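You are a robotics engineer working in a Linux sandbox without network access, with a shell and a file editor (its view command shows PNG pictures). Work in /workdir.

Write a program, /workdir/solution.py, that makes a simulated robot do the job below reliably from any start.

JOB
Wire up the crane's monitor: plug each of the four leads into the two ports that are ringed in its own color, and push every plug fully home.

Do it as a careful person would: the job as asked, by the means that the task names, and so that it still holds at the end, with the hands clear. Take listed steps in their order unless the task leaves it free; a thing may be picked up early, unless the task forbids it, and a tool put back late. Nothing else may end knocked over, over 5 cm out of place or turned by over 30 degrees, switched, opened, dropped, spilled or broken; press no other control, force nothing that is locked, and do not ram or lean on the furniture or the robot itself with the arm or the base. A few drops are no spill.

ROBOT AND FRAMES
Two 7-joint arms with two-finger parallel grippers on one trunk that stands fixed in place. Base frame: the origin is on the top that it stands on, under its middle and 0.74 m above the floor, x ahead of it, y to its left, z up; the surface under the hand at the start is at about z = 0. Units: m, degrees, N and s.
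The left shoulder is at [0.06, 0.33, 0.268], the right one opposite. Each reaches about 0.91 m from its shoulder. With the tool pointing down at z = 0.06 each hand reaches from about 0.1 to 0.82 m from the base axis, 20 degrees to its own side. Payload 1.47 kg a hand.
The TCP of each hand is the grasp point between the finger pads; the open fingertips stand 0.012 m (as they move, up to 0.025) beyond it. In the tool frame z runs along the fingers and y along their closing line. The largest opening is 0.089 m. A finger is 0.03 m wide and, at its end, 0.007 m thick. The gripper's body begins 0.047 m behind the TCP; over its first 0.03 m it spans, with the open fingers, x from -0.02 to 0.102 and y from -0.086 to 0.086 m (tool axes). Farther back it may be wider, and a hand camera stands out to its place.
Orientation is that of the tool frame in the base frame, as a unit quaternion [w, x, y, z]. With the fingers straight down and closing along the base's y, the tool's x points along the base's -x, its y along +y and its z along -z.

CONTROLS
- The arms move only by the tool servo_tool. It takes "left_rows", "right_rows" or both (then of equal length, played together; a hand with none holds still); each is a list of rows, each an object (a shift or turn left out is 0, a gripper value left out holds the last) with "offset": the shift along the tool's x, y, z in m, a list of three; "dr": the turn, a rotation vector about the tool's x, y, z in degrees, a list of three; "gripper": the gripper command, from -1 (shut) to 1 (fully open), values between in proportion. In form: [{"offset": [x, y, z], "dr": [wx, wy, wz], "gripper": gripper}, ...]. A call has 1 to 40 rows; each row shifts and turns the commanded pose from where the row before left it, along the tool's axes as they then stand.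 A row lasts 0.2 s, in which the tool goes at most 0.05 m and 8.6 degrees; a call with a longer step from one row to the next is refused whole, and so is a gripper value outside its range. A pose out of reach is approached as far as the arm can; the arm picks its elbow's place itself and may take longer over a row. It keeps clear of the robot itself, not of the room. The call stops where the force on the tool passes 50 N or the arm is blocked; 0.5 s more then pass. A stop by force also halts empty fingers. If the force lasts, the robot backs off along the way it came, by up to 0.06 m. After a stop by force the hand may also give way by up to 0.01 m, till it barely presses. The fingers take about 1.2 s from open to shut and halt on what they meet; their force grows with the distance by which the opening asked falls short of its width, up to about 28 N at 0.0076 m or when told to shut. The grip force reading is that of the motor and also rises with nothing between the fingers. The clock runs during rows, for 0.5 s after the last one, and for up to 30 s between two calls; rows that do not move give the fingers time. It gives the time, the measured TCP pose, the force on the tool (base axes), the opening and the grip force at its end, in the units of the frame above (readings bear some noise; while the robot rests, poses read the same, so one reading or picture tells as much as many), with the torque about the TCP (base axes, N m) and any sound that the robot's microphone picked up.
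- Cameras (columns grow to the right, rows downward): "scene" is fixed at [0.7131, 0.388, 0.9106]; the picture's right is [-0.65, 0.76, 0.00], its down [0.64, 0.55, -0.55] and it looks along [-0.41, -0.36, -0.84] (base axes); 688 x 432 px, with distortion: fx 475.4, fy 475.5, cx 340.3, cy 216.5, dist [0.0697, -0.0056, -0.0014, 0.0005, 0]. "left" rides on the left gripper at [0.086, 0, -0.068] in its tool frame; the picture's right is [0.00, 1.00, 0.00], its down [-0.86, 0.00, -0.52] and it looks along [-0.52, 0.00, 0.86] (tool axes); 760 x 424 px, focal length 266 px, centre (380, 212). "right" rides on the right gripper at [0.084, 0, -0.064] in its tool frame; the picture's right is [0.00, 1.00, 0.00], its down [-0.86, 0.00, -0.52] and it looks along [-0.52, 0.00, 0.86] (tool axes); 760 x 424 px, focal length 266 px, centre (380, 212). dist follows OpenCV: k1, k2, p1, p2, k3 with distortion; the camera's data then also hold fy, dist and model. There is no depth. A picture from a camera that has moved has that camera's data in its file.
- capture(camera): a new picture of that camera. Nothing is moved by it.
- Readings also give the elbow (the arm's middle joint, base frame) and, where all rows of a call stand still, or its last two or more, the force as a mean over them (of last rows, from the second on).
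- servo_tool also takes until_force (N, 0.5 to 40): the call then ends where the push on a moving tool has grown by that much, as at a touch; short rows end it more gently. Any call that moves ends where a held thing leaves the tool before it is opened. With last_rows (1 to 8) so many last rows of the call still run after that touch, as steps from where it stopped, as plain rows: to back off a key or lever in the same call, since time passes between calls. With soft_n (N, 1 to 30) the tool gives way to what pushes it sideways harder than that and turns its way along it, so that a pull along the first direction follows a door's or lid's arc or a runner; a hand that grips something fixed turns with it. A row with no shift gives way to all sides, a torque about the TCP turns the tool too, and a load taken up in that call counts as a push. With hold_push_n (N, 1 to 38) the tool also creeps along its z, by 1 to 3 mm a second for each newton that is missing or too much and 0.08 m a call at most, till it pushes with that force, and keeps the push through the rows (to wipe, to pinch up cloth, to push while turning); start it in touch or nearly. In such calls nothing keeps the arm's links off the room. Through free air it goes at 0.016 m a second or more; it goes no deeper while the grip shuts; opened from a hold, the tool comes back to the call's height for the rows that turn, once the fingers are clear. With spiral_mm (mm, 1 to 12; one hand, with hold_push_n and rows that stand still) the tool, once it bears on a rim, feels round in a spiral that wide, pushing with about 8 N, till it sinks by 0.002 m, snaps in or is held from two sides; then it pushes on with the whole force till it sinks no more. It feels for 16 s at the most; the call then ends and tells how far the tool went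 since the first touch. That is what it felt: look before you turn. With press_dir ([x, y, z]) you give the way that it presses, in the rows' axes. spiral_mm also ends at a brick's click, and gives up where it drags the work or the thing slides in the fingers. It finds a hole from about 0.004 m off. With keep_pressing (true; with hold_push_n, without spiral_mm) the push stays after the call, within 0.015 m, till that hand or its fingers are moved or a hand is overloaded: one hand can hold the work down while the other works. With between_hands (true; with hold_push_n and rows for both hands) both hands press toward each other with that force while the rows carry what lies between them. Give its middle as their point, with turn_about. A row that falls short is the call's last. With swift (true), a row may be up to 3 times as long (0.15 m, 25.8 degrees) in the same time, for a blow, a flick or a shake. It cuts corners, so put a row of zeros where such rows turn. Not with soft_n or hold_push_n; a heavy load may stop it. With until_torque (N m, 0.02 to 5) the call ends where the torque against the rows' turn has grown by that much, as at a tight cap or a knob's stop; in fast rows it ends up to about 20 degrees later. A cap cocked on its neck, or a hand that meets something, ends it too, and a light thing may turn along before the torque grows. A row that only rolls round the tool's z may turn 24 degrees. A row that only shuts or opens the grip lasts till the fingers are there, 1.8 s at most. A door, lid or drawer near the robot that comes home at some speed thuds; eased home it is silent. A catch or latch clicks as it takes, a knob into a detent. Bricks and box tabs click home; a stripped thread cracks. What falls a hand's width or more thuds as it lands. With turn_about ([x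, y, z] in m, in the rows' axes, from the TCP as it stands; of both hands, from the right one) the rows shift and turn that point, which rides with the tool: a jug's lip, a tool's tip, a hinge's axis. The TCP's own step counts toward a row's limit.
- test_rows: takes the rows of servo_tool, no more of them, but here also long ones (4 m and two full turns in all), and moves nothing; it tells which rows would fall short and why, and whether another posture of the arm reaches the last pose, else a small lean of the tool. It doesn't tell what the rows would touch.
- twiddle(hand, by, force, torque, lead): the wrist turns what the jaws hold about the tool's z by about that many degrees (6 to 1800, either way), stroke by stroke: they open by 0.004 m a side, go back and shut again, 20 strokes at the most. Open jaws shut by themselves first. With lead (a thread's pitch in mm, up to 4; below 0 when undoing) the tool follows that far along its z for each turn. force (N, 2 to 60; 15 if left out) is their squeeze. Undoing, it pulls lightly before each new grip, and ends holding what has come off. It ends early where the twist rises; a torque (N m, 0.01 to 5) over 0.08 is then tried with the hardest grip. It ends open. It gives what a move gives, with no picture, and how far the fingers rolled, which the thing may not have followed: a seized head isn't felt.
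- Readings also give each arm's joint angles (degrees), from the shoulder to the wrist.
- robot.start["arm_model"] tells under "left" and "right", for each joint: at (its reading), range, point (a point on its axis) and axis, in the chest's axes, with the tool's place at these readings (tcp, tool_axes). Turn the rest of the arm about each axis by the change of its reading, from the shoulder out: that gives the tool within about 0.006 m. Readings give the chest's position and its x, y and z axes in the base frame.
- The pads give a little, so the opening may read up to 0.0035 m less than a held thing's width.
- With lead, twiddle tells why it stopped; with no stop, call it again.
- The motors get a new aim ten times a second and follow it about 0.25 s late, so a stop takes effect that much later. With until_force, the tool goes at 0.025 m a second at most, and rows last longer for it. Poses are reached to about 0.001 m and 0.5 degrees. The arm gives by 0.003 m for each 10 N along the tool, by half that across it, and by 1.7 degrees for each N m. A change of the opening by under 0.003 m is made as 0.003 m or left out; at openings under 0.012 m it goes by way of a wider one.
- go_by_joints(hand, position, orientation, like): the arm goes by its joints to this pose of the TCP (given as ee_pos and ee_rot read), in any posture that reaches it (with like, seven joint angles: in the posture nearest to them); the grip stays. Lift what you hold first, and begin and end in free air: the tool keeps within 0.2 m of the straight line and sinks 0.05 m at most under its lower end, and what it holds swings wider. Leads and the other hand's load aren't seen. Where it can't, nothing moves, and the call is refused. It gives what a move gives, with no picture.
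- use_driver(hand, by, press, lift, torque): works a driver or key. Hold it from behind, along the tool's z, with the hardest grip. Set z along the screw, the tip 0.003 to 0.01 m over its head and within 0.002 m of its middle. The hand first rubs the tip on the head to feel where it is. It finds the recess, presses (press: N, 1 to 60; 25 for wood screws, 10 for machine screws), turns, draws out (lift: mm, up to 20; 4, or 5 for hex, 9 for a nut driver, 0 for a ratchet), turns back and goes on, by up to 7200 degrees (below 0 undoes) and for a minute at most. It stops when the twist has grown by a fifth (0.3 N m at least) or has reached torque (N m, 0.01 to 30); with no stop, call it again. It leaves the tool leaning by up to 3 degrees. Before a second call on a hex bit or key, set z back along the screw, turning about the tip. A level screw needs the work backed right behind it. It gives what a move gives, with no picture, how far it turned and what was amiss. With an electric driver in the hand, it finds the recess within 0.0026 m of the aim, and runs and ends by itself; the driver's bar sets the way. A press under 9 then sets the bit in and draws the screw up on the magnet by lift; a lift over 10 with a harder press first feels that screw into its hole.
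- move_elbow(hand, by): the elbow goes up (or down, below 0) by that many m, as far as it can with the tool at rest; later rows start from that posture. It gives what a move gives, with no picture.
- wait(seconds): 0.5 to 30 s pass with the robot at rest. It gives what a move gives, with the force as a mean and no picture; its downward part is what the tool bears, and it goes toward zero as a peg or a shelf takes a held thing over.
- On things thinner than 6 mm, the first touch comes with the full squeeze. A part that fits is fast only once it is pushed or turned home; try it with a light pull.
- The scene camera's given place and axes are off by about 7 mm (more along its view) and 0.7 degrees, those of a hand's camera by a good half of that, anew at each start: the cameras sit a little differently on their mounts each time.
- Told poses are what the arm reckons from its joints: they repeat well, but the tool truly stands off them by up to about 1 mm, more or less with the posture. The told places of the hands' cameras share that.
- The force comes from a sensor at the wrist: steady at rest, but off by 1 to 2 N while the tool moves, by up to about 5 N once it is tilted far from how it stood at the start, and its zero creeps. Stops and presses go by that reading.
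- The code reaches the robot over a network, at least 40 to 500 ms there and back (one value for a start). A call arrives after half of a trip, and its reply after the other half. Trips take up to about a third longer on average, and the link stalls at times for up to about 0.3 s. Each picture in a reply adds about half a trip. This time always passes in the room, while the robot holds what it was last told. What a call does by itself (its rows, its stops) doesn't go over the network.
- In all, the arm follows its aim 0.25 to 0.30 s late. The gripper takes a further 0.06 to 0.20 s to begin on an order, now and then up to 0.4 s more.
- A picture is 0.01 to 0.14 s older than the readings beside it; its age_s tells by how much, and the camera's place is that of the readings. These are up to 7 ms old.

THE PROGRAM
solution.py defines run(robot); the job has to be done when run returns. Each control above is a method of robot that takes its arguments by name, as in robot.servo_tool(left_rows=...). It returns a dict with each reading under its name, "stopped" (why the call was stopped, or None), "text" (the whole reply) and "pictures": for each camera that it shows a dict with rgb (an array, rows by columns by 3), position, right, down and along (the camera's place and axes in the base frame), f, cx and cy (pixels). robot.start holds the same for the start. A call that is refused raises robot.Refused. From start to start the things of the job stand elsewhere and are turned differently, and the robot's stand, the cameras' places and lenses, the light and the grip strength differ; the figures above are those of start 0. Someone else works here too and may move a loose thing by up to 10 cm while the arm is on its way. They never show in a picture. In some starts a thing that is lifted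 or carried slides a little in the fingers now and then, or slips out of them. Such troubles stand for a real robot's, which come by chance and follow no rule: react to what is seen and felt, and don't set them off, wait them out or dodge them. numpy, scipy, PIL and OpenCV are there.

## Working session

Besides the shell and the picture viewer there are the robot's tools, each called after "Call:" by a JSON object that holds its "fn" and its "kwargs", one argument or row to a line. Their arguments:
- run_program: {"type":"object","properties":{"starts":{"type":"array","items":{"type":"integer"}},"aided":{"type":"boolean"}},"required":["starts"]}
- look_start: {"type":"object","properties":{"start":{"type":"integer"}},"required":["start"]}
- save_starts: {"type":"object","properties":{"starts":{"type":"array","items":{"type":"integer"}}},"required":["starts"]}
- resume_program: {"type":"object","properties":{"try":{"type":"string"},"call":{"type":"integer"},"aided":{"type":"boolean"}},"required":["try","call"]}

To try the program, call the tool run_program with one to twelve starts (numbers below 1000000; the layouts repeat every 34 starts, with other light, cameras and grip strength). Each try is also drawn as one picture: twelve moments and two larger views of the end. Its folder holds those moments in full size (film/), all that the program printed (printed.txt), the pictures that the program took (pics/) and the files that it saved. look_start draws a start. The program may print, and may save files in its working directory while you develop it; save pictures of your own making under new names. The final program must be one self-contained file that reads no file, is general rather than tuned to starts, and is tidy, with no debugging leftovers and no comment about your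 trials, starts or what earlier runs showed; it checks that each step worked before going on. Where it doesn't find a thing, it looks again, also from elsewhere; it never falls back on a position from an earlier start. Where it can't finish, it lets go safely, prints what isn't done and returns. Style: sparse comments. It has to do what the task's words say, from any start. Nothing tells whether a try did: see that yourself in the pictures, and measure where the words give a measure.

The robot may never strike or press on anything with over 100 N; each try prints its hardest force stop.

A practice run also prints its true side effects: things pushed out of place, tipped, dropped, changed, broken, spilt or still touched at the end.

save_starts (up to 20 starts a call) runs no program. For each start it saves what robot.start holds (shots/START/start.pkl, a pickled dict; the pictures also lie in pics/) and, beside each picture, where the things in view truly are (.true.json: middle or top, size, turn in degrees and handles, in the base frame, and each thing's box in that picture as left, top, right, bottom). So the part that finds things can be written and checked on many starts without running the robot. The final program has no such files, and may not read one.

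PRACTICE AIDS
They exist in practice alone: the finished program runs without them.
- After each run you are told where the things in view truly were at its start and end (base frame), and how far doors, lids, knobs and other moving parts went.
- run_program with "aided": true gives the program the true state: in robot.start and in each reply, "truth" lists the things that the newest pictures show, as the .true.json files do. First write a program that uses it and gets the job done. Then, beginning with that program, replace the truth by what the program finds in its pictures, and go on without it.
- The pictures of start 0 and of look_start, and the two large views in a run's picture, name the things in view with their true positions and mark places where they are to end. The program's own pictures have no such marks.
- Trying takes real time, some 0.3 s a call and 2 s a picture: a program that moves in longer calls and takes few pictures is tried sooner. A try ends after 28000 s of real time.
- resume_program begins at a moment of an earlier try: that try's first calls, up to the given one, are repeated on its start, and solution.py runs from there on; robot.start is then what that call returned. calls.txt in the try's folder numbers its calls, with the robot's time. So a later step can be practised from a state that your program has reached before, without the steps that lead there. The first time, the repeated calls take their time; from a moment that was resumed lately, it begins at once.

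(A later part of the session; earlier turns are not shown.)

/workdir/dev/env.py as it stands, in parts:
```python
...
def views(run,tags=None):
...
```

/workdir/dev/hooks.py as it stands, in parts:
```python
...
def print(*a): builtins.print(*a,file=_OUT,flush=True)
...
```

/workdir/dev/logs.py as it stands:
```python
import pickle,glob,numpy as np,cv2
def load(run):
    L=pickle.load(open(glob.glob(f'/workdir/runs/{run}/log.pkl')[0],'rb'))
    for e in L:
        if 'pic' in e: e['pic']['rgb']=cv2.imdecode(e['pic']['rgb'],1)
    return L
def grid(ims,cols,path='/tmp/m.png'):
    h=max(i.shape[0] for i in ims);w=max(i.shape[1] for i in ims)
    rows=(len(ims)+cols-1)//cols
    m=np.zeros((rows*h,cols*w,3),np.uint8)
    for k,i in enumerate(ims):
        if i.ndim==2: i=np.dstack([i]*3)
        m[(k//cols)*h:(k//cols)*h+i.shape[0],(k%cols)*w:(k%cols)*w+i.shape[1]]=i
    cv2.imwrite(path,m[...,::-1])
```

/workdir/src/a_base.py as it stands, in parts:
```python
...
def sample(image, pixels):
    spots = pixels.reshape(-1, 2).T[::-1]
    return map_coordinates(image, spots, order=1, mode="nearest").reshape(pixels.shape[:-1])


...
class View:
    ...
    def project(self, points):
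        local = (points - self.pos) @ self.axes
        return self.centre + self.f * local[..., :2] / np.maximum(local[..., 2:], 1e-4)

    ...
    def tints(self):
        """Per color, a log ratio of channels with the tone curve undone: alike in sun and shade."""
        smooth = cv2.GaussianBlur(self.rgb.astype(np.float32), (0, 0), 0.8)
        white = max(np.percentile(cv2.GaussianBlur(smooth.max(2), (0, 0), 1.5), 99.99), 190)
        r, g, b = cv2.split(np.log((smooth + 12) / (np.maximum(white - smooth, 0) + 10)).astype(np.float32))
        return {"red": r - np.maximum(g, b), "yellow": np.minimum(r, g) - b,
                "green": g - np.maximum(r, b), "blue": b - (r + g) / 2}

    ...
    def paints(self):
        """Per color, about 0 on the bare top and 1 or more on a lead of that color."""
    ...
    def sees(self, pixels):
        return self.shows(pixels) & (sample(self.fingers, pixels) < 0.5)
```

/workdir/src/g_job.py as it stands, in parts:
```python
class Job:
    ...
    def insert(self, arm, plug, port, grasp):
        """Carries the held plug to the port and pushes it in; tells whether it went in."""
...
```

```bash
cd /workdir && python3 - <<'E'
import sys; sys.path.insert(0,'dev')
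from env import *
V=[v for v in views('011_start7') if v.e['i'] in (84,85,200,201)]
ims=[]
for v in V:
    im=v.rgb.copy(); body=np.array([0.4503,0.1644,0.045])-np.outer(np.linspace(0.016,0.027,6),[1,0,0])
    print(v.e['i'],v.pos.round(2),sample(v.paints['yellow'],v.project(body)).round(2),sample(v.tints['yellow'],v.project(body)).round(2),v.sees(v.project(body)).all(),im[tuple(v.project(body)[3][::-1].astype(int))])
    for p in v.project(body): cv2.circle(im,tuple(p.astype(int)),0,(255,0,255),-1)
    ims.append(im)
grid(ims,2)
E
cut -c1-170 runs/011_start3/trace.txt | grep -v "lying\|standoff\|\] held\|   push\|\] out" | head -75
```

```text
84 [0.29 0.17 0.27] [0.26 0.19 0.21 0.17 0.   0.  ] [1.18 1.15 1.16 1.14 0.93 0.74] True [254 254 235]
85 [ 0.27 -0.07  0.27] [3.76 3.77 3.72 3.71 3.49 3.29] [2.05 2.05 2.03 2.03 1.94 1.91] True [241 229 123]
200 [0.29 0.4  0.27] [2.14 2.13 2.1  1.97 1.62 1.38] [1.65 1.64 1.63 1.58 1.44 1.35] True [254 253 223]
201 [0.29 0.17 0.27] [0. 0. 0. 0. 0. 0.] [1.02 0.99 0.95 0.88 0.78 0.58] True [254 255 240]
[29/26] choice r(0.44,0.14,-6) g(0.36,-0.27,-6) r(0.41,-0.09,-8) y(0.40,0.36,12) b(0.37,-0.13,35) b(0.32,-0.06,39) y(0.42,0.28,12) g(0.37,-0.19,-4) -> r red -0.09 port -0
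[31/27] planned back 0.021 turn 0.00 open 0.032 cost 0.0
[37/28] width 12.0 table 0.0
[62/35] choice b(0.32,-0.06,37) r(0.44,0.15,-6) g(0.36,-0.27,-6) y(0.40,0.36,12) b(0.37,-0.13,34) y(0.42,0.28,12) g(0.37,-0.19,-4) -> l yellow 0.36 port 0.280 ASIDE
[63/36] planned back 0.021 turn 0.00 open 0.032 cost 0.0
[71/37] width 12.0 table 0.0
[72/37] lay ([307.6, 394.9, 0.0], np.float64(0.0)) at [379.0, 354.9, 39.9]
[84/41] choice b(0.32,-0.06,37) y(0.33,0.41,26) r(0.44,0.14,-7) g(0.36,-0.27,-7) b(0.37,-0.13,34) y(0.40,0.28,3) g(0.37,-0.19,-4) -> l red 0.14 port 0.350
[86/42] planned back 0.021 turn 0.00 open 0.032 cost 0.0
[92/43] width 12.0 table -0.2
[115/50] choice b(0.32,-0.06,36) y(0.33,0.41,24) g(0.36,-0.27,-7) b(0.37,-0.13,35) y(0.41,0.28,2) g(0.37,-0.19,-3) -> r green -0.27 port -0.274
[116/51] planned back 0.021 turn 0.00 open 0.032 cost 0.0
[122/52] width 12.0 table 0.4
[145/59] choice b(0.32,-0.06,36) y(0.33,0.41,25) b(0.37,-0.13,35) y(0.41,0.29,2) g(0.37,-0.18,3) -> l yellow 0.29 port 0.166
[146/60] planned back 0.021 turn 0.00 open 0.032 cost 0.0
[154/61] width 12.0 table 0.0
[176/68] choice b(0.32,-0.06,37) y(0.34,0.41,64) b(0.37,-0.13,34) g(0.37,-0.18,3) -> l blue -0.06 port 0.106
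[178/69] planned back 0.021 turn 0.00 open 0.041 cost 0.1
[184/70] width 20.8 table -0.5
[208/77] choice y(0.33,0.41,66) g(0.38,-0.15,-37) b(0.40,-0.13,-9) -> r blue -0.13 port -0.074
[209/78] planned back 0.005 turn 0.00 open 0.041 cost 13.5
[215/79] width 21.1 table 6.0
[216/79] lay ([348.6, -69.1, 0.0], np.float64(0.0)) at [399.7, -129.1, 45.0]
[228/83] emptied (Port(color='yellow', pos=array([0.45007741, 0.16559297, 0.0452523 ]), yaw=np.float64(0.005372475292734433)), [np.float64(0.0)]) at 
[228/83] choice y(0.34,0.41,65) g(0.34,-0.04,29) b(0.36,-0.11,-35) y(0.46,0.16,2) -> l yellow 0.16 port 0.166
[229/84] planned back 0.057 turn 0.00 open 0.034 cost 14.0
[235/85] width 2.9 table -0.2
    ['heard: pop']
    ['heard: thud']
[242/89] choice g(0.34,-0.04,29) b(0.36,-0.11,-35) y(0.35,0.24,39) y(0.40,0.08,6) -> r green -0.04 port -0.134
[243/90] planned back 0.021 turn 0.00 open 0.032 cost 0.1
[249/91] width 11.5 table 0.2
[279/104] choice y(0.41,0.08,26) y(0.36,0.24,37) b(0.44,-0.19,-66) -> l yellow 0.08 port 0.166
[281/105] planned back 0.0235 turn 0.00 open 0.024 cost 0.9
[289/106] width 12.0 table 3.7
[290/107] lay ([280.1, 136.7, 0.0], np.float64(0.0)) at [356.7, 76.7, 42.8]
[312/117] choice y(0.30,0.13,6) y(0.35,0.24,38) b(0.44,-0.19,-67) -> l yellow 0.13 port 0.166
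[313/118] planned back 0.021 turn 0.00 open 0.032 cost 0.0
[319/119] width 11.5 table 0.0
[343/126] emptied (Port(color='yellow', pos=array([0.45007741, 0.16559297, 0.0452523 ]), yaw=np.float64(0.005372475292734433)), [np.float64(0.0)]) at 
[352/132] choice y(0.36,0.24,28) y(0.46,0.17,1) b(0.44,-0.19,-66) -> l yellow 0.17 port 0.166
[353/133] planned back 0.07 turn 0.00 open 0.041 cost 16.0
[359/134] width 2.4 table 0.3
[360/134] lay ([233.6, 147.0, 0.0], np.float64(0.0)) at [396.7, 167.0, 35.2]
   STOP left [395.2, 167.8, 39.8] {'until_force': 8} stopped in row 1 (left hand): the force on the tool changed by as much as was asked; the commanded pose now li [-1.4,
[381/144] choice y(0.36,0.24,25) y(0.46,0.17,-0) b(0.44,-0.19,-66) -> r yellow 0.17 port 0.166
[384/145] planned back 0.057 turn 0.00 open 0.034 cost 14.0
[393/146] width 1.9 table 0.2
[394/146] lay ([246.6, 144.0, 0.0], np.float64(0.0)) at [402.2, 164.0, 27.4]
   STOP right [400.7, 163.5, 41.1] {'until_force': 8} stopped in row 1 (right hand): the force on the tool changed by as much as was asked; the commanded pose now l [-3.4
    ['heard: pop']
    ['heard: thud']
   SHORT right [300.0, -420.0, 280.0] [1.0, 1.7, 4.8] 0 [46.6, -66.4, -38.6, 141.3, -35.8, 98.2, -156.5] []
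[415/156] choice y(0.35,0.25,63) y(0.44,0.05,7) b(0.44,-0.19,-66) -> l yellow 0.05 port 0.166
[417/157] planned back 0.021 turn 0.00 open 0.024 cost 0.5
[423/158] width 11.5 table 0.7
[427/160] slipped 0.0115 at [391.1, 165.8, 77.5]
[427/160] lay ([257.6, 325.8, 0.0], np.float64(0.0)) at [391.1, 165.8, 77.5]
[445/170] choice y(0.28,0.33,20) y(0.36,0.26,18) b(0.44,-0.19,-65) -> l yellow 0.26 port 0.166
[446/171] planned back 0.021 turn -0.17 open 0.037 cost 1.0
[452/172] width 11.5 table 0.0
[485/185] choice y(0.27,0.36,75) b(0.44,-0.19,-66) -> l yellow 0.36 port 0.280
[486/186] planned back 0.021 turn 0.00 open 0.032 cost 9.1
[492/187] width 12.0 table 0.0
[528/200] choice b(0.44,-0.19,-65)
[644/217] choice b(0.44,-0.18,-61)
```

View /tmp/m.png

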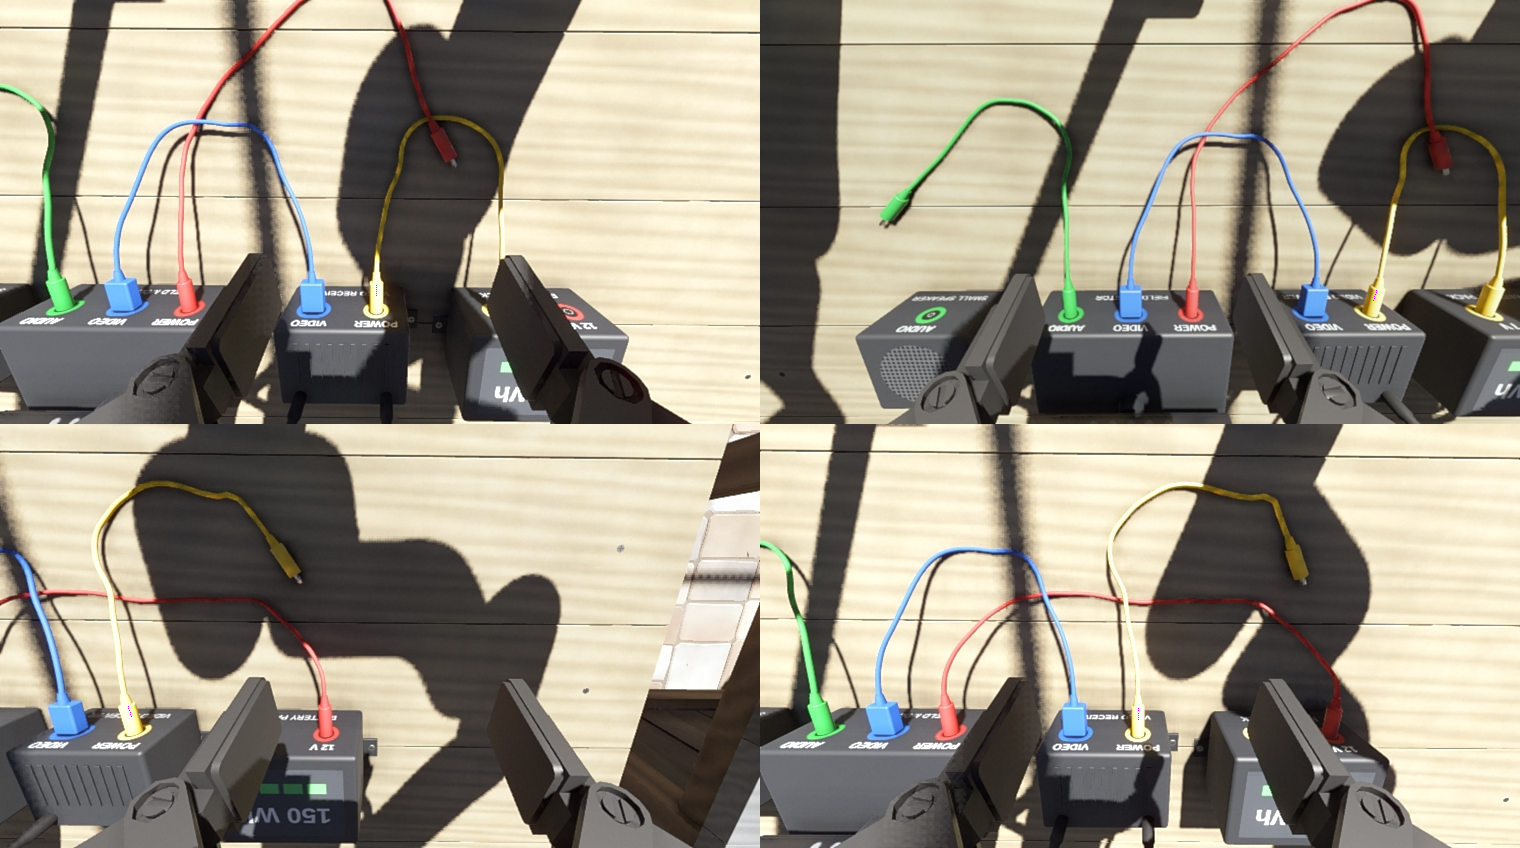

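```bash
cd /workdir; ls; ls src dev runs; wc -l src/*; cat dev/build.sh; cat src/a_base.py src/b_arm.py
```

```text
__pycache__
dev
pics
runs
shots
solution.py
src
start0
dev:
ba1.py
build.sh
collect.py
env.py
exp1.py
geo.py
hooks.py
lib0.py
logs.py
mont.py
show.py
sum.sh
t_hand.py
t_plugs.py
t_seat.py

runs:
006_start0
006_start1
006_start15
006_start3
007_start12
007_start13
007_start17
007_start19
007_start2
007_start6
008_start0
008_start1
008_start2
009_start34
010_start1
010_start2
010_start3
010_start4
010_start5
010_start6
011_start1
011_start3
011_start4
011_start7
011_start8
011_start9

src:
a_base.py
b_arm.py
c_ports.py
d_plugs.py
e_bench.py
f_push.py
g_job.py
  139 src/a_base.py
   93 src/b_arm.py
  135 src/c_ports.py
  149 src/d_plugs.py
  145 src/e_bench.py
   79 src/f_push.py
  265 src/g_job.py
 1005 total
#!/bin/bash
cd /workdir; cat src/[a-y]_*.py "$@" > solution.py; python3 -m py_compile solution.py && echo built
"""Plugs each of the four leads into the two ports that are ringed in its color."""
from dataclasses import dataclass, replace
from functools import cache, cached_property

import cv2
import numpy as np
from scipy.ndimage import map_coordinates
from scipy.optimize import least_squares
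from scipy.spatial.transform import Rotation

UP = np.array([0.0, 0.0, 1.0])
COLORS = ("red", "yellow", "green", "blue")

# Sizes of the parts, in m.
BODY, BOOT, THICK, CORD = 0.028, 0.012, 0.012, 0.004
WIDTH = {"red": 0.012, "yellow": 0.012, "green": 0.012, "blue": 0.021}
PIN = {"red": 0.010, "yellow": 0.010, "green": 0.014, "blue": 0.009}
RING, RING_STRETCH = 0.00975, {"red": 0.0, "yellow": 0.0, "green": 0.0, "blue": 0.004}
PORT_HEIGHT, DEVICE_HEIGHT = 0.045, 0.08

FULL_OPENING, SHOULDER = 0.089, (0.06, 0.33)
SAFE_HEIGHT, CARRY_HEIGHT = 0.125, 0.11
FIRM, HARD = 17, 30


def heading(yaw, pitch=0.0):
    return np.array([np.cos(yaw) * np.cos(pitch), np.sin(yaw) * np.cos(pitch), np.sin(pitch)])


def frame(yaw, pitch=0.0, roll=0.0):
    """Axes forward, left, up; a positive pitch raises the forward axis."""
    return Rotation.from_euler("ZYX", [yaw, -pitch, roll]).as_matrix()


def hand_axes(yaw, pitch=0.0, roll=0.0):
    """Tool axes with the fingers down and the camera behind them, looking along yaw."""
    return frame(yaw, pitch, roll) * [-1, 1, -1]


def wrap(angle):
    return (angle + np.pi) % (2 * np.pi) - np.pi


def sample(image, pixels):
    spots = pixels.reshape(-1, 2).T[::-1]
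    return map_coordinates(image, spots, order=1, mode="nearest").reshape(pixels.shape[:-1])


def lattice(*ranges):
    return np.stack(np.meshgrid(*ranges, indexing="ij"), -1).reshape(-1, len(ranges))


def finger_reach(opening):
    """How far the fingertips stand beyond the TCP."""
    return np.sqrt(0.055 ** 2 - (opening / 2 - 0.009) ** 2) - 0.03


def finger_boxes(opening):
    """Corners, in the tool frame, of boxes round each finger and its knuckle."""
    tip, half = finger_reach(opening), opening / 2
    boxes = []
    for side in (-1, 1):
        for near, far in (((0.015, 0.0, 0.007, 0.0), (0.015, 0.0, 0.013, 0.038)),
                          ((0.017, 0.003, 0.018, 0.038), (0.018, 0.0, 0.035, 0.075))):
            boxes.append(np.vstack([lattice([-x, x], side * (half + np.array([inner, outer])), [tip - back])
                                    for x, inner, outer, back in (near, far)]))
    return boxes


class View:
    """A hand camera's picture, placed by the told pose and that camera's mount error."""

    def __init__(self, picture, arm):
        self.rgb, self.arm = picture["rgb"], arm
        self.f, self.centre = picture["f"], np.array([picture["cx"], picture["cy"]])
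        axes = np.array([picture["right"], picture["down"], picture["along"]]).T
        self.told = np.array(picture["position"]), Rotation.from_matrix(axes).as_matrix()
        self.hand = arm.pos, arm.axes, arm.width
        self.place(arm.mount)

    def place(self, mount):
        self.pos = self.told[0] + self.told[1] @ mount[:3]
        self.axes = self.told[1] @ Rotation.from_rotvec(mount[3:]).as_matrix()

    def project(self, points):
        local = (points - self.pos) @ self.axes
        return self.centre + self.f * local[..., :2] / np.maximum(local[..., 2:], 1e-4)

    def rays(self, pixels):
        flat = (pixels - self.centre) / self.f
        return np.concatenate([flat, np.ones_like(flat[..., :1])], -1) @ self.axes.T

    def on_plane(self, pixels, point, normal):
        rays = self.rays(np.asarray(pixels, float))
        return self.pos + rays * ((point - self.pos) @ normal / (rays @ normal))[..., None]

    def shows(self, pixels, margin=2):
        size = np.array(self.rgb.shape[1::-1])
        return np.all((pixels >= margin) & (pixels <= size - 1 - margin), axis=-1)

    @cached_property
    def tints(self):
        """Per color, a log ratio of channels with the tone curve undone: alike in sun and shade."""
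        smooth = cv2.GaussianBlur(self.rgb.astype(np.float32), (0, 0), 0.8)
        white = max(np.percentile(cv2.GaussianBlur(smooth.max(2), (0, 0), 1.5), 99.99), 190)
        r, g, b = cv2.split(np.log((smooth + 12) / (np.maximum(white - smooth, 0) + 10)).astype(np.float32))
        return {"red": r - np.maximum(g, b), "yellow": np.minimum(r, g) - b,
                "green": g - np.maximum(r, b), "blue": b - (r + g) / 2}

    @cached_property
    def paints(self):
        """Per color, about 0 on the bare top and 1 or more on a lead of that color."""
        smooth = cv2.GaussianBlur(self.rgb, (0, 0), 0.8)
        lit = smooth[..., 1] > 0.55 * smooth[..., 1].max()
        paints = {"green": (self.tints["green"] - 0.05) / 0.6, "blue": (self.tints["blue"] - 0.3) / 0.8}
        for color, weak, full in (("red", 1, 0.7), ("yellow", 2, 0.4)):
            level, tint = smooth[..., weak][lit] // 6, self.tints[color][lit]
            common = np.flatnonzero(np.bincount(level, minlength=1) > 3000)
            base = 0.55
            if len(common):
                wood = np.maximum.accumulate([np.percentile(tint[level == k], 75) for k in common])
                base = np.interp(smooth[..., weak], np.r_[common[0] * 6 - 30, common * 6 + 3],
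                                 np.r_[np.clip(wood[0], 0.4, 0.7), wood])
            paints[color] = (self.tints[color] - base) / full
        paints["red"] = np.minimum(paints["red"], 3 * (self.tints["red"] - self.tints["yellow"]))
        return {color: np.maximum(paint, 0).astype(np.float32) for color, paint in paints.items()}

    @cached_property
    def fingers(self):
        """Mask of what the hand's own fingers hide."""
        pos, axes, opening = self.hand
        mask = np.zeros(self.rgb.shape[:2], np.uint8)
        for corners in finger_boxes(opening):
            outline = cv2.convexHull(self.project(pos + corners @ axes.T).round().astype(np.int32))
            cv2.fillConvexPoly(mask, outline, 1)
        return cv2.dilate(mask, np.ones((5, 5), np.uint8)).astype(np.float32)

    def sees(self, pixels):
        return self.shows(pixels) & (sample(self.fingers, pixels) < 0.5)


class Arm:
    """One arm; aim is the pose that it was last told, ports are the ports as its camera places them."""

    def __init__(self, robot, name):
        self.robot, self.name = robot, name
        self.side = 1 if name == "left" else -1
        self.mount = np.zeros(6)
        self.ports = []
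        self.snaps = 0
        self.read(robot.start)
        self.aim = self.pos, self.axes

    def read(self, reply):
        w, x, y, z = reply[self.name + "_ee_rot"]
        self.pos = np.array(reply[self.name + "_ee_pos"])
        self.axes = Rotation.from_quat([x, y, z, w]).as_matrix()
        self.force = np.array(reply[self.name + "_contact_force"])
        self.width = reply[self.name + "_gripper_width"]
        self.stopped = reply["stopped"]
        self.snaps += any("heard" in line and "snap" in line for line in reply["text"].splitlines())

    @property
    def yaw(self):
        return np.arctan2(-self.axes[1, 0], -self.axes[0, 0])

    def rows(self, pos, axes, step):
        start, now = self.aim
        turn = Rotation.from_matrix(now.T @ axes).as_rotvec()
        count = int(np.ceil(np.clip(max(np.linalg.norm(pos - start) / step, np.linalg.norm(turn) / 0.13), 1, 38)))
        rows = []
        for _ in range(count):
            rows.append({"offset": (now.T @ (pos - start) / count).tolist(),
                         "dr": np.degrees(turn / count).tolist()})
            now = now @ Rotation.from_rotvec(turn / count).as_matrix()
        return rows

    def play(self, rows, **options):
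        self.read(self.robot.servo_tool(**{self.name + "_rows": rows}, **options))
        if self.stopped:
            self.aim = self.pos, self.axes

    def move(self, pos, axes=None, step=0.035, opening=None, **options):
        """Goes straight to a pose and tells whether it got there."""
        pos = np.array(pos, float)
        axes = self.aim[1] if axes is None else axes
        rows = self.rows(pos, axes, step) + [{}, {}]
        if opening is not None:
            rows[0]["gripper"] = 2 * opening / FULL_OPENING - 1
        self.play(rows, **options)
        if not self.stopped and np.linalg.norm(self.pos - pos) > 0.002:
            self.play([{}] * 3)
        turned = Rotation.from_matrix(self.axes.T @ axes).magnitude()
        there = not self.stopped and np.linalg.norm(self.pos - pos) < 0.005 and turned < 0.04
        self.aim = (pos, axes) if there else (self.pos, self.axes)
        return there

    def press(self, pos, axes):
        """Aims at a pose close by, whether or not the hand can follow."""
        rows, self.aim = self.rows(pos, axes, 0.003), (pos, axes)
        self.play(rows + [{}, {}])

    def travel(self, pos, yaw=0.0, pitch=0.0, height=SAFE_HEIGHT, opening=None, **options):
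        """Goes to a pose by way of a height that clears the plugs and devices."""
        if self.pos[2] < height - 0.005 and not self.move([*self.aim[0][:2], height], **options):
            return False
        over = np.array([*pos[:2], max(pos[2], height)])
        if abs(yaw - self.yaw) > 2.5:
            self.move((self.aim[0] + over) / 2, hand_axes((yaw + self.yaw) / 2), **options)
        there = self.move(over, hand_axes(yaw, pitch), opening=opening, **options)
        return there and (pos[2] >= height or self.move(pos, **options))

    def park(self):
        home = np.array([0.3, self.side * 0.42, 0.28])
        if np.linalg.norm(self.aim[0] - home) > 0.01:
            self.travel(home, opening=FULL_OPENING)

    def reaches(self, point, yaw):
        """Whether the arm, and above all its last joint, allows the hand upright at that place."""
        out = point[0] - SHOULDER[0], self.side * point[1] - SHOULDER[1]
        return (0.14 < np.hypot(*out) < 0.68 and self.side * point[1] > -0.2 and point[0] > 0.13
                and np.arctan2(out[1], out[0]) - 0.8 < self.side * yaw < 2.7)

    def grip(self, opening):
        self.play([{"gripper": 2 * opening / FULL_OPENING - 1}])

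    def look(self):
        return View(self.robot.capture(camera=self.name)["pictures"][self.name], self)

    def own(self, port):
        return next((own for own in self.ports
                     if own.color == port.color and np.linalg.norm(own.pos - port.pos) < 0.025), None)
```

```bash
cd /workdir; cat src/c_ports.py src/d_plugs.py
```

```text
# The camera's place and a line of sight clear of the fingers, in the tool frame.
CAMERA, SIGHT = np.array([0.086, 0, -0.068]), np.array([-0.616, 0, 0.788])
# Yaw, pitch and roll (degrees) and distance of the looks at the rings.
RING_VIEWS = ((0, 25, 0, 0.19), (30, 15, 0, 0.19), (-15, 0, 0, 0.21), (10, 25, 15, 0.22), (-20, 20, 0, 0.18),
              (25, 0, 0, 0.21), (0, 28, -12, 0.18), (30, 20, 0, 0.2), (0, 0, 0, 0.2))


@dataclass(eq=False)
class Port:
    color: str
    pos: np.ndarray
    yaw: float = 0.0

    @property
    def inward(self):
        return heading(self.yaw)


def find_rings(view):
    """Gives (color, middle pixel, pixels along the middle of the band) for each whole ring."""
    rings = []
    for color, tint in view.tints.items():
        for least in (0.7, 0.5, 0.95, 0.35, 1.25):
            mask = (tint > least).astype(np.uint8)
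            outlines, tree = cv2.findContours(mask, cv2.RETR_CCOMP, cv2.CHAIN_APPROX_NONE)
            for i, hole in enumerate(outlines):
                if tree[0, i, 3] < 0 or len(hole) < 14:
                    continue
                outer = outlines[tree[0, i, 3]]
                area = cv2.contourArea(outer)
                middle, size, tilt = cv2.fitEllipse(outer)
                middle = np.array(middle)
                if (not 0.2 < cv2.contourArea(hole) / area < 0.7
                        or abs(np.pi * size[0] * size[1] / 4 / area - 1) > 0.06
                        or any(np.linalg.norm(middle - ring[1]) < 8 for ring in rings)):
                    continue
                band = ring_band(view, tint, middle, size, np.radians(tilt))
                if len(band) >= 26 and color == max(COLORS, key=lambda c: sample(view.tints[c], band).mean()):
                    rings.append((color, middle, band))
    return rings


def ring_band(view, tint, middle, size, tilt):
    angles = np.linspace(0, 2 * np.pi, 32, endpoint=False)
    spokes = np.stack([np.cos(angles) * size[0], np.sin(angles) * size[1]], -1) / 2 @ frame(tilt)[:2, :2].T
    reach = np.linspace(0.4, 1.25, 86)
    band = []
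    for spoke, profile in zip(spokes, sample(tint, middle + spokes[:, None] * reach[:, None])):
        peak = 20 + np.argmax(profile[20:60])
        faint = np.flatnonzero(profile < (profile[peak] + profile.min()) / 2)
        inner, outer = faint[faint < peak], faint[faint > peak]
        if len(inner) and len(outer) and view.shows(middle + spoke * 1.15):
            band.append(middle + spoke * (reach[inner[-1]] + reach[outer[0]]) / 2)
    return np.array(band)


def note_rings(view, ports, sightings):
    for color, middle, band in find_rings(view):
        pos = view.on_plane(middle, PORT_HEIGHT * UP, UP)
        scale = np.ptp(band, axis=0).max() / view.f * np.linalg.norm(pos - view.pos) / (2 * RING)
        if (pos - view.pos) @ view.axes[:, 2] < 0.05 or not 0.5 < scale < 3.5:
            continue
        near = [p for p in ports if p.color == color and np.linalg.norm(p.pos - pos) < 0.05]
        if not near:
            ports.append(Port(color, pos))
        sightings.append((view, near[0] if near else ports[-1], band))


def adjust(arm, ports, sightings):
    """Fits the camera's mount and the ports' poses to all the rings seen; gives the typical miss."""
    views = list({id(s[0]): s[0] for s in sightings}.values())

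    def misses(x):
        for view in views:
            view.place(x[:6])
        poses = x[6:].reshape(-1, 4)
        out = [x[:3] / 0.03, x[3:6] / 0.05, poses[:, 3] / 0.5]
        for view, port, band in sightings:
            pose = poses[ports.index(port)]
            inward = heading(pose[3])
            flat = view.on_plane(band, pose[:3], inward) - pose[:3]
            across = np.maximum(np.abs(flat @ np.cross(UP, inward)) - RING_STRETCH[port.color], 0)
            out.append((np.hypot(across, flat[:, 2]) - RING) * view.f / np.linalg.norm(pose[:3] - view.pos))
        return np.concatenate(out)

    def middle_misses(x):
        for view in views:
            view.place(x[:6])
        poses = x[6:].reshape(-1, 4)
        out = [x[:3] / 0.01, x[3:6] / 0.02, poses[:, 3], (poses[:, 2] - PORT_HEIGHT) / 0.02]
        out += [view.project(poses[ports.index(port), :3]) - band.mean(0) for view, port, band in sightings]
        return np.concatenate(out)

    x = np.concatenate([arm.mount] + [[*p.pos, p.yaw] for p in ports])
    x = least_squares(middle_misses, x, loss="soft_l1", x_scale=0.001, max_nfev=40).x
    fit = least_squares(misses, x, loss="soft_l1", f_scale=0.4, x_scale=0.001, max_nfev=25)
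    arm.mount = fit.x[:6]
    for port, pose in zip(ports, fit.x[6:].reshape(-1, 4)):
        port.pos, port.yaw = pose[:3], pose[3]
    return np.median(np.abs(fit.fun))


def level(arm):
    """The rings fix the camera's height least well; the ports' height over the top does it better."""
    error = np.median([port.pos[2] for port in arm.ports]) - PORT_HEIGHT
    if abs(error) < 0.004:
        arm.mount[:3] += error * np.array([0, -0.52, 0.86])
        for port in arm.ports:
            port.pos = port.pos - error * UP


def learn_ports(arm):
    """Looks at the ports on the arm's side from many angles, which also calibrates its camera."""
    ports, sightings = [], []
    for x, y in ((0.34, 0.3), (0.34, 0.05), (0.28, 0.15), (0.42, 0.3), (0.42, 0.05)):
        arm.travel([x, arm.side * y, 0.19 if x < 0.4 else 0.27], pitch=0.35)
        note_rings(arm.look(), ports, sightings)
        across = [arm.side * port.pos[1] for port in ports if arm.side * port.pos[1] > -0.15]
        if y < 0.1 and len(across) >= 3:
            break
    if not across:
        return
    front = np.median([port.pos[0] for port in ports])
    stations = np.linspace(min(across) + 0.03, max(across) - 0.02, len(RING_VIEWS))
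    for y, (yaw, pitch, roll, distance) in zip(stations, RING_VIEWS):
        axes = hand_axes(*np.radians([arm.side * yaw, pitch, arm.side * roll]))
        pos = [front, arm.side * y, PORT_HEIGHT] - axes @ (CAMERA + distance * SIGHT)
        arm.move([min(pos[0], front - 0.05), pos[1], max(pos[2], 0.11)], axes)
        note_rings(arm.look(), ports, sightings)
    arm.ports = [port for port in ports if sum(seen is port for _, seen, _ in sightings) >= 3]
    if arm.ports:
        adjust(arm, arm.ports, [sighting for sighting in sightings if sighting[1] in arm.ports])
        level(arm)


@dataclass(eq=False)
class Plug:
    """pos is the middle of the body's front face, where the pin begins."""
    color: str
    pos: np.ndarray
    yaw: float
    pitch: float = 0.0
    roll: float = 0.0
    support: float = 0.0

    @property
    def axes(self):
        return frame(self.yaw, self.pitch, self.roll)

    @property
    def middle(self):
        return self.at(-BODY / 2)

    def world(self, points):
        return self.pos + np.asarray(points) @ self.axes.T

    def at(self, along):
        return self.world([along, 0, 0])

    def shifted(self, by):
        """Moved along its own axes and turned about the middle of its body."""
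        moved = replace(self, yaw=self.yaw + by[3], pitch=self.pitch + by[4], roll=self.roll + by[5])
        moved.pos = self.middle + self.axes @ by[:3] + moved.axes[:, 0] * BODY / 2
        return moved


def barrel(*hoops):
    angles = np.linspace(0, 2 * np.pi, 24, endpoint=False)
    return np.array([[along, radius * np.cos(a), radius * np.sin(a)] for along, radius in hoops for a in angles])


def body_points(color):
    if WIDTH[color] == THICK:
        return barrel((0, THICK / 2), (-BODY, THICK / 2))
    edge = 0.0015
    ball = np.array([d / np.linalg.norm(d) for d in lattice(*[[-1, 0, 1]] * 3) if d.any()]) * edge
    corners = lattice(*[[-1, 1]] * 3) * (np.array([BODY, WIDTH[color], THICK]) / 2 - edge)
    return (corners[:, None] + ball).reshape(-1, 3) - [BODY / 2, 0, 0]


SHAPES = {color: body_points(color) for color in COLORS}
TAIL = barrel((-BODY, 0.0042), (-BODY - BOOT - 0.01, 0.003))


def outline(view, plug):
    """Points of the body that lie on its silhouette, with their outward normals in the picture."""
    shape = SHAPES[plug.color]
    pixels = view.project(plug.world(shape))
    hull = cv2.convexHull(pixels.astype(np.float32), returnPoints=False).ravel()
    hull = np.append(hull, hull[0])
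    sides = np.diff(pixels[hull], axis=0)
    run = np.r_[0, np.cumsum(np.linalg.norm(sides, axis=1))]
    stops = (np.arange(72) + 0.5) / 72 * run[-1]
    points = np.stack([np.interp(stops, run, shape[hull, k]) for k in range(3)], -1)
    sides = sides[np.searchsorted(run, stops) - 1]
    normals = sides[:, ::-1] * [1, -1] / np.linalg.norm(sides, axis=1, keepdims=True)
    spots = view.project(plug.world(points))
    normals *= np.sign(np.sum(normals * (spots - pixels.mean(0))))
    tail = cv2.convexHull(view.project(plug.world(TAIL)).astype(np.float32))
    free = np.array([cv2.pointPolygonTest(tail, tuple(spot), True) < -0.5 for spot in spots + normals])
    free &= view.sees(spots + 1.5 * normals) & view.sees(spots - 1.5 * normals)
    return points[free], spots[free], normals[free]


def edges(view, plug, reach):
    """Where the plug's color ends, sought up to reach (m) from its expected silhouette."""
    points, spots, normals = outline(view, plug)
    limit = np.clip(reach * view.f / np.linalg.norm(plug.pos - view.pos), 2, 25)
    steps = np.arange(-limit - 2, limit + 2.01, 0.25)
    paint = sample(view.paints[plug.color], spots[:, None] + normals[:, None] * steps[:, None])
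    inner, outer = paint[:, :-16], paint[:, 16:]
    drop = (paint[:, 4:-12] - paint[:, 12:-4]) * np.clip(1.5 - 1.5 * outer / np.maximum(inner, 1), 0, 1)
    best = np.argmax(drop * np.exp(-0.5 * (steps[8:-8] / limit) ** 2), axis=1)
    found = drop[np.arange(len(best)), best] > 0.15
    return points[found], (spots + normals * steps[8:-8][best, None])[found], normals[found], len(points)


def fit_plug(start, views, slack, reaches=(0.004, 0.002, 0.001)):
    """Fits the silhouette; slack is the doubt in along, side, up (m) and yaw, pitch, roll (rad)."""
    slack = np.array(slack, float)
    x = np.zeros(6)

    def misses(x):
        plug = start.shifted(x * slack)
        return np.concatenate([np.sum((view.project(plug.world(points)) - spots) * normals, axis=1)
                               for view, (points, spots, normals, _) in zip(views, found)])

    for reach in reaches:
        found = [edges(view, start.shifted(x * slack), reach) for view in views]
        for _ in range(4):
            miss = misses(x)
            slope = np.stack([misses(x + step) - miss for step in np.eye(6) * 0.01], -1) / 0.01
            weight = 0.3 / (1 + (miss / (reach * 700)) ** 2)
            x -= np.linalg.solve(slope.T * weight @ slope + np.eye(6), slope.T * weight @ miss + x)
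    plug = start.shifted(x * slack)
    plug.support = np.sum(np.abs(misses(x)) < 1.3) / max(sum(f[3] for f in found), 50 * len(views))
    return plug


def plug_pattern(color):
    """Places on the top round a plug (along, side), with the weight that its color has there."""
    half = WIDTH[color] / 2
    parts = [(lattice(np.linspace(-0.026, -0.002, 7), np.linspace(-1, 1, 5) * (half - 0.002)), 1.0),
             (lattice(np.linspace(-0.05, -0.031, 6), [0.0]), 0.3),
             (lattice([0.005, 0.008], np.linspace(-half, half, 5)), -0.5),
             (lattice(np.linspace(-0.028, 0, 6), [-half - 0.005, half + 0.005]), -0.5),
             (lattice([-0.036, -0.042], [-0.0075, 0.0075]), -0.4)]
    return np.vstack([p for p, _ in parts]), np.concatenate([np.full(len(p), w / len(p)) for p, w in parts])


def find_plugs(view, color, middle, size, hidden):
    """The plugs of one color that lie within size (m, in x and y) of middle; hidden masks pixels."""
    xs, ys = (np.arange(m - s - 0.05, m + s + 0.05, 0.001) for m, s in zip(middle, size))
    pixels = view.project(lattice(xs, ys, [THICK / 2]))
    paint = np.minimum(sample(view.paints[color] * (1 - hidden), pixels), 1) * view.sees(pixels)
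    paint = paint.reshape(len(xs), len(ys)).astype(np.float32)
    paint = cv2.morphologyEx(paint, cv2.MORPH_CLOSE, cv2.getStructuringElement(cv2.MORPH_ELLIPSE, (9, 9)))
    cells = 50 + 2 * np.argwhere(cv2.blur(paint, (9, 9))[50:-50:2, 50:-50:2] > 0.6)
    if not len(cells):
        return []
    places, weights = plug_pattern(color)
    yaws = np.radians(np.arange(-180, 180, 10))
    scores = np.stack([sample(paint.T, cells[:, None] + 1000 * (places + [BODY / 2, 0]) @ frame(yaw)[:2, :2].T)
                       @ weights for yaw in yaws], -1)
    spots = np.stack([xs[cells[:, 0]], ys[cells[:, 1]], np.full(len(cells), THICK / 2)], -1)
    plugs = []
    for _ in range(5):
        cell, turn = np.unravel_index(np.argmax(scores), scores.shape)
        if scores[cell, turn] < 0.75:
            break
        guesses = [Plug(color, spots[cell] + heading(yaws[turn]) * BODY / 2, yaws[turn])]
        if WIDTH[color] > THICK:
            guesses.append(replace(guesses[0], pos=guesses[0].pos + UP * (WIDTH[color] - THICK) / 2, roll=np.pi / 2))
        fits = [fit_plug(guess, [view], (0.005, 0.005, 0.0003, 0.2, 0.005, 0.005)) for guess in guesses]
        best = max(fits, key=lambda fit: fit.support - 0.15 * abs(fit.roll))
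        sure = best.support > max(0.55, 1.5 - scores[cell, turn])
        scores[np.linalg.norm(spots - spots[cell], axis=1) < 0.008] = 0
        if sure:
            plugs.append(best)
            along, side, _ = ((spots - best.pos) @ frame(best.yaw)).T
            scores[(along > -BODY - 0.014) & (along < 0.008) & (np.abs(side) < WIDTH[color] / 2 + 0.003)] = 0
    return [plug for plug in plugs if np.all(np.abs(plug.middle[:2] - middle) < np.array(size) - 0.002)]
```

```bash
cd /workdir; cat src/e_bench.py src/f_push.py
```

```text
class Bench:
    """The row of devices, and which of its ports hold a plug."""

    def __init__(self, ports):
        self.ports = sorted(ports, key=lambda port: port.pos[1])
        self.filled = []
        self.front = min(port.pos[0] for port in ports)
        self.span = self.ports[0].pos[1] - 0.055, self.ports[-1].pos[1] + 0.055

    def free_ports(self, color):
        return [port for port in self.ports if port.color == color and port not in self.filled]

    def covers(self, port, point):
        """From 0 to 1, how much a plug in this port and its cord would hinder a grasp at the point."""
        twin = next((other for other in self.ports if other.color == port.color and other is not port), port)
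        arc = np.linspace(0, np.pi / 2, 16)
        back = np.r_[0.0, 0.02, BODY + BOOT + 0.17 * np.sin(arc)]
        across = np.r_[0.0, 0.0, (twin.pos[1] - port.pos[1]) / 2 * (1 - np.cos(arc))]
        distance = np.hypot(port.pos[0] - back - point[0], port.pos[1] + across - point[1])
        return np.max(np.clip((0.058 - distance) / 0.028, 0, 1) * np.interp(back, [0.08, 0.2], [1, 0.35]))

    def hidden(self, view):
        """Mask of the devices and of the plugs that sit in them."""
        blocks = [lattice(self.front + np.linspace(-0.002, 0.09, 4), np.linspace(*self.span, 40),
                          [0.02, DEVICE_HEIGHT])]
        blocks += [Plug(port.color, port.pos, port.yaw).world(SHAPES[port.color] * [1.2, 1.3, 1.3])
                   for port in self.filled]
        mask = np.zeros(view.rgb.shape[:2], np.uint8)
        for points in blocks:
            points = points[(points - view.pos) @ view.axes[:, 2] > 0.02]
            if len(points) > 2:
                cv2.fillConvexPoly(mask, cv2.convexHull(view.project(points).round().astype(np.int32)), 1)
        return mask

    def room(self, point, yaw, opening):
        """The least gap to the devices and their plugs for a hand that comes down on the top there."""
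        tcp = np.array([*point[:2], finger_reach(opening)])
        x, y, z = (tcp + hand_points(opening) @ hand_axes(yaw).T).T
        beside = np.maximum(self.span[0] - y, y - self.span[1])
        gap = min(np.max([self.front - x, beside, z - DEVICE_HEIGHT], axis=0).min(),
                  np.maximum(self.front + 0.04 - x, beside).min())
        for port in self.filled:
            ahead = np.maximum(port.pos[0] - BODY - BOOT - 0.01 - x, 0)
            aside = np.maximum(np.abs(y - port.pos[1]) - WIDTH[port.color] / 2, 0)
            gap = min(gap, np.hypot(ahead, aside)[z < port.pos[2] + THICK].min() - 0.002)
        return gap


@cache
def hand_points(opening):
    """Points on the fingers, the gripper's body and the camera, in the tool frame."""
    blend = lattice(*[np.linspace(0, 1, 4)] * 3)
    weights = np.stack([np.prod(np.where(corner, blend, 1 - blend), axis=1)
                        for corner in lattice(*[[0, 1]] * 3)[:, [1, 2, 0]]], -1)
    parts = [weights @ corners for corners in finger_boxes(opening)]
    parts.append(lattice([-0.02, 0.02], np.array([-1, 1]) * (opening / 2 + 0.042), [-0.047, -0.077]))
    parts.append(lattice([0.06, 0.105], [-0.025, 0.025], [-0.047, -0.077]))
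    return np.vstack(parts)


def litter(views, bench, middle, size):
    """Per color, the places near middle that all pictures show covered by that lead."""
    heights = CORD / 2 + np.array([0, 0.012, 0.024, 0.036])
    places = lattice(*(np.arange(m - size, m + size, 0.002) for m in middle[:2]), heights)
    places = places[places[:, 0] < bench.front - 0.004]
    covered, seen = np.ones((len(COLORS), len(places)), bool), np.zeros(len(places))
    for view in views:
        pixels = view.project(places)
        sees = view.sees(pixels) & (sample(bench.hidden(view), pixels) < 0.5)
        for k, color in enumerate(COLORS):
            paint = cv2.dilate(view.paints[color], np.ones((3, 3), np.uint8))
            covered[k, sees] &= sample(paint, pixels[sees]) > 0.6
        seen += sees
    hanging = {port.color for port in bench.filled}
    lying = (places[:, 2] < CORD) & (seen > 0)
    return {color: places[covered[k] & (lying | (seen > 1) & (color in hanging))] for k, color in enumerate(COLORS)}


def strangers(places, plug):
    """The covered places that the plug and the start of its cord do not account for."""
    along, side, up = ((places[plug.color] - plug.pos) @ frame(plug.yaw)).T
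    half = np.where(along > -BODY - BOOT, WIDTH[plug.color] / 2 + 0.008, 0.008 + 0.35 * (-along - BODY - BOOT))
    own = (along < 0.015) & (along > -0.11) & (np.abs(side) < half) & (up < 0.014)
    return np.vstack([places[color][~own] if color == plug.color else places[color] for color in COLORS])


def in_the_way(points, point, yaw, opening, length=0.034):
    """How many of the points lie where the fingers come down and shut."""
    along, side, _ = ((points - point) @ frame(yaw)).T
    return np.sum((np.abs(along) < length / 2) & (np.abs(side) < opening / 2 + 0.009))


@dataclass
class Grasp:
    """back is how far behind the body's front the pads' middle lies, turn the hand's yaw off the plug's."""
    back: float
    turn: float
    opening: float
    cost: float

    @property
    def ready(self):
        """Whether a plug so held can go into a port."""
        return 0.017 < self.back < 0.027 and abs(self.turn) < 1


# How far behind the body's front the pads may take hold, and how much that is shunned.
HOLDS = ((0.021, 0), (0.0235, 0.4), (0.026, 1.5), (0.012, 10), (0.032, 10), (0.005, 12),
         (0.057, 14), (0.07, 16), (0.085, 19))


def best_grasp(arm, plug, bench, points, failed):
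    """The grasp that keeps best clear of the devices and the other leads, unlike those that failed here."""
    failed = [grasp for hand, other, grasp in failed
              if hand is arm and other.color == plug.color and np.linalg.norm(other.pos - plug.pos) < 0.012]
    options = []
    for back, cost in HOLDS:
        point = plug.at(-back)
        width = WIDTH[plug.color] if back < BODY + BOOT else 0.5 * (back - BODY)
        for skew, flip, margin in lattice([0, -0.17, 0.17, -0.35, 0.35], [0, 1], [0.02, 0.012]):
            turn = skew + flip * np.pi
            yaw, opening = wrap(plug.yaw + turn), round(width + margin + 0.03 * abs(skew), 3)
            if arm.reaches(point, yaw) and bench.room(point, yaw, opening) > 0.003:
                crowd = in_the_way(points, point, yaw, opening) * (1 if back < BODY + BOOT else 3)
                again = sum(abs(grasp.back - back) < 0.01 and abs(grasp.turn - turn) < 1 for grasp in failed)
                again += sum(grasp.back == back and grasp.turn == turn for grasp in failed)
                options.append(Grasp(back, turn, opening, cost + 6 * abs(skew) + 11 * flip + 60 * (0.02 - margin)
                                     + 0.1 * abs(yaw) + min(crowd / 2, 15 + crowd / 8) + 4 * again))
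    return min(options, key=lambda grasp: grasp.cost, default=None)


def best_order(hinders):
    """For each plug, the least total hindrance if it goes first; hinders[i, k] is what i, once in, costs k."""
    @cache
    def least(left):
        return min((starting(left, first) for first in left), default=0.0)

    def starting(left, first):
        rest = tuple(k for k in left if k != first)
        return sum(hinders[first, k] for k in rest) + least(rest)

    everyone = tuple(range(len(hinders)))
    return [starting(everyone, first) for first in everyone]


def held_offset(arm, color, guess):
    """Where the held plug's front lies from the TCP (forward, left, up), or None if it is not seen there."""
    view = arm.look()
    view.fingers[:] = 0
    hand = arm.axes * [-1, 1, -1]
    start = Plug(color, arm.pos + hand @ guess, arm.yaw, np.arcsin(hand[2, 0]))
    plug = fit_plug(start, [view], (0.004, 0.003, 0.0001, 0.005, 0.002, 0.002))
    trace("held", arm, plug)
    return (plug.pos - arm.pos) @ hand if plug.support > 0.3 else None


def push(arm, yaw, zero, limit, end):
    """Pushes along yaw in short steps that give way sideways, until the force is limit (N) or the TCP at end."""
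    axes, snaps = frame(yaw), arm.snaps
    for _ in range(16):
        force = (arm.force - zero) @ axes
        if arm.snaps > snaps:
            limit = min(limit, FIRM)
        if -force[0] >= limit or (arm.pos - end) @ axes[:, 0] > 0:
            break
        step = np.clip(0.0006 * (limit + force[0]), 0.001, 0.003), *np.clip(0.00022 * force[1:], -0.002, 0.002)
        arm.press(arm.aim[0] + axes @ step, hand_axes(yaw))
        trace("push", arm, (yaw, end, zero))


def seat(arm, port, home):
    """Pushes the held plug in from just before the port; tells whether its pin found the socket.

    home is where the TCP should be at the end."""
    def depth():
        return pin + (arm.pos - home) @ port.inward

    pin, snaps, zero = PIN[port.color], arm.snaps, arm.force
    end = home + port.inward * 0.005
    arm.move(home - port.inward * (pin - 0.004), step=0.001, until_force=3)
    trace("push", arm, (port.yaw, end, zero))
    push(arm, port.yaw, zero, 13, end)
    if arm.snaps == snaps and depth() < 0.0024:
        arm.press(arm.pos, hand_axes(port.yaw))
        arm.play([{}] * 3, hold_push_n=12, spiral_mm=7, press_dir=[-1, 0, 0])
        arm.aim = arm.pos, arm.axes
        trace("spiral", arm, (port.yaw, end, zero))
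        arm.press(arm.pos, hand_axes(port.yaw))
    push(arm, port.yaw, zero, FIRM if arm.snaps > snaps else HARD, end)
    found = arm.snaps > snaps or depth() > pin - 0.004
    arm.press(arm.pos, hand_axes(port.yaw))
    return found


def standing_out(arm, port):
    """How far the plug between the open fingers stands out of its port, or None if there is none."""
    view = arm.look()
    view.fingers[:] = 0
    fits = [fit_plug(Plug(port.color, port.pos - port.inward * out, port.yaw), [view],
                     (0.003, 0.001, 0.0002, 0.03, 0.01, 0.01), (0.003, 0.0015, 0.001)) for out in (0.001, 0.006)]
    best = max(fits, key=lambda fit: fit.support)
    trace("out", arm, (best, port))
    return (port.pos - best.pos) @ port.inward if best.support > 0.4 else None


def make_sure(arm, port, spot, pushed):
    """With the hand at spot round a plug in its port, pushes it till it is seen to be home."""
    opening, limit = WIDTH[port.color] + 0.014, FIRM
    for _ in range(4):
        if not pushed:
            zero = arm.force
            arm.grip(0)
            if abs(arm.width - WIDTH[port.color]) < 0.003:
                push(arm, port.yaw, zero, limit, spot + port.inward * 0.006)
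                arm.press(arm.pos, hand_axes(port.yaw))
        arm.grip(opening)
        out = standing_out(arm, port)
        if out is None or out < (0.0018 if limit == FIRM else 0.003):
            return out is not None
        arm.move(spot - port.inward * out, hand_axes(port.yaw), step=0.003, until_force=4)
        pushed, limit = False, HARD
    return False
```

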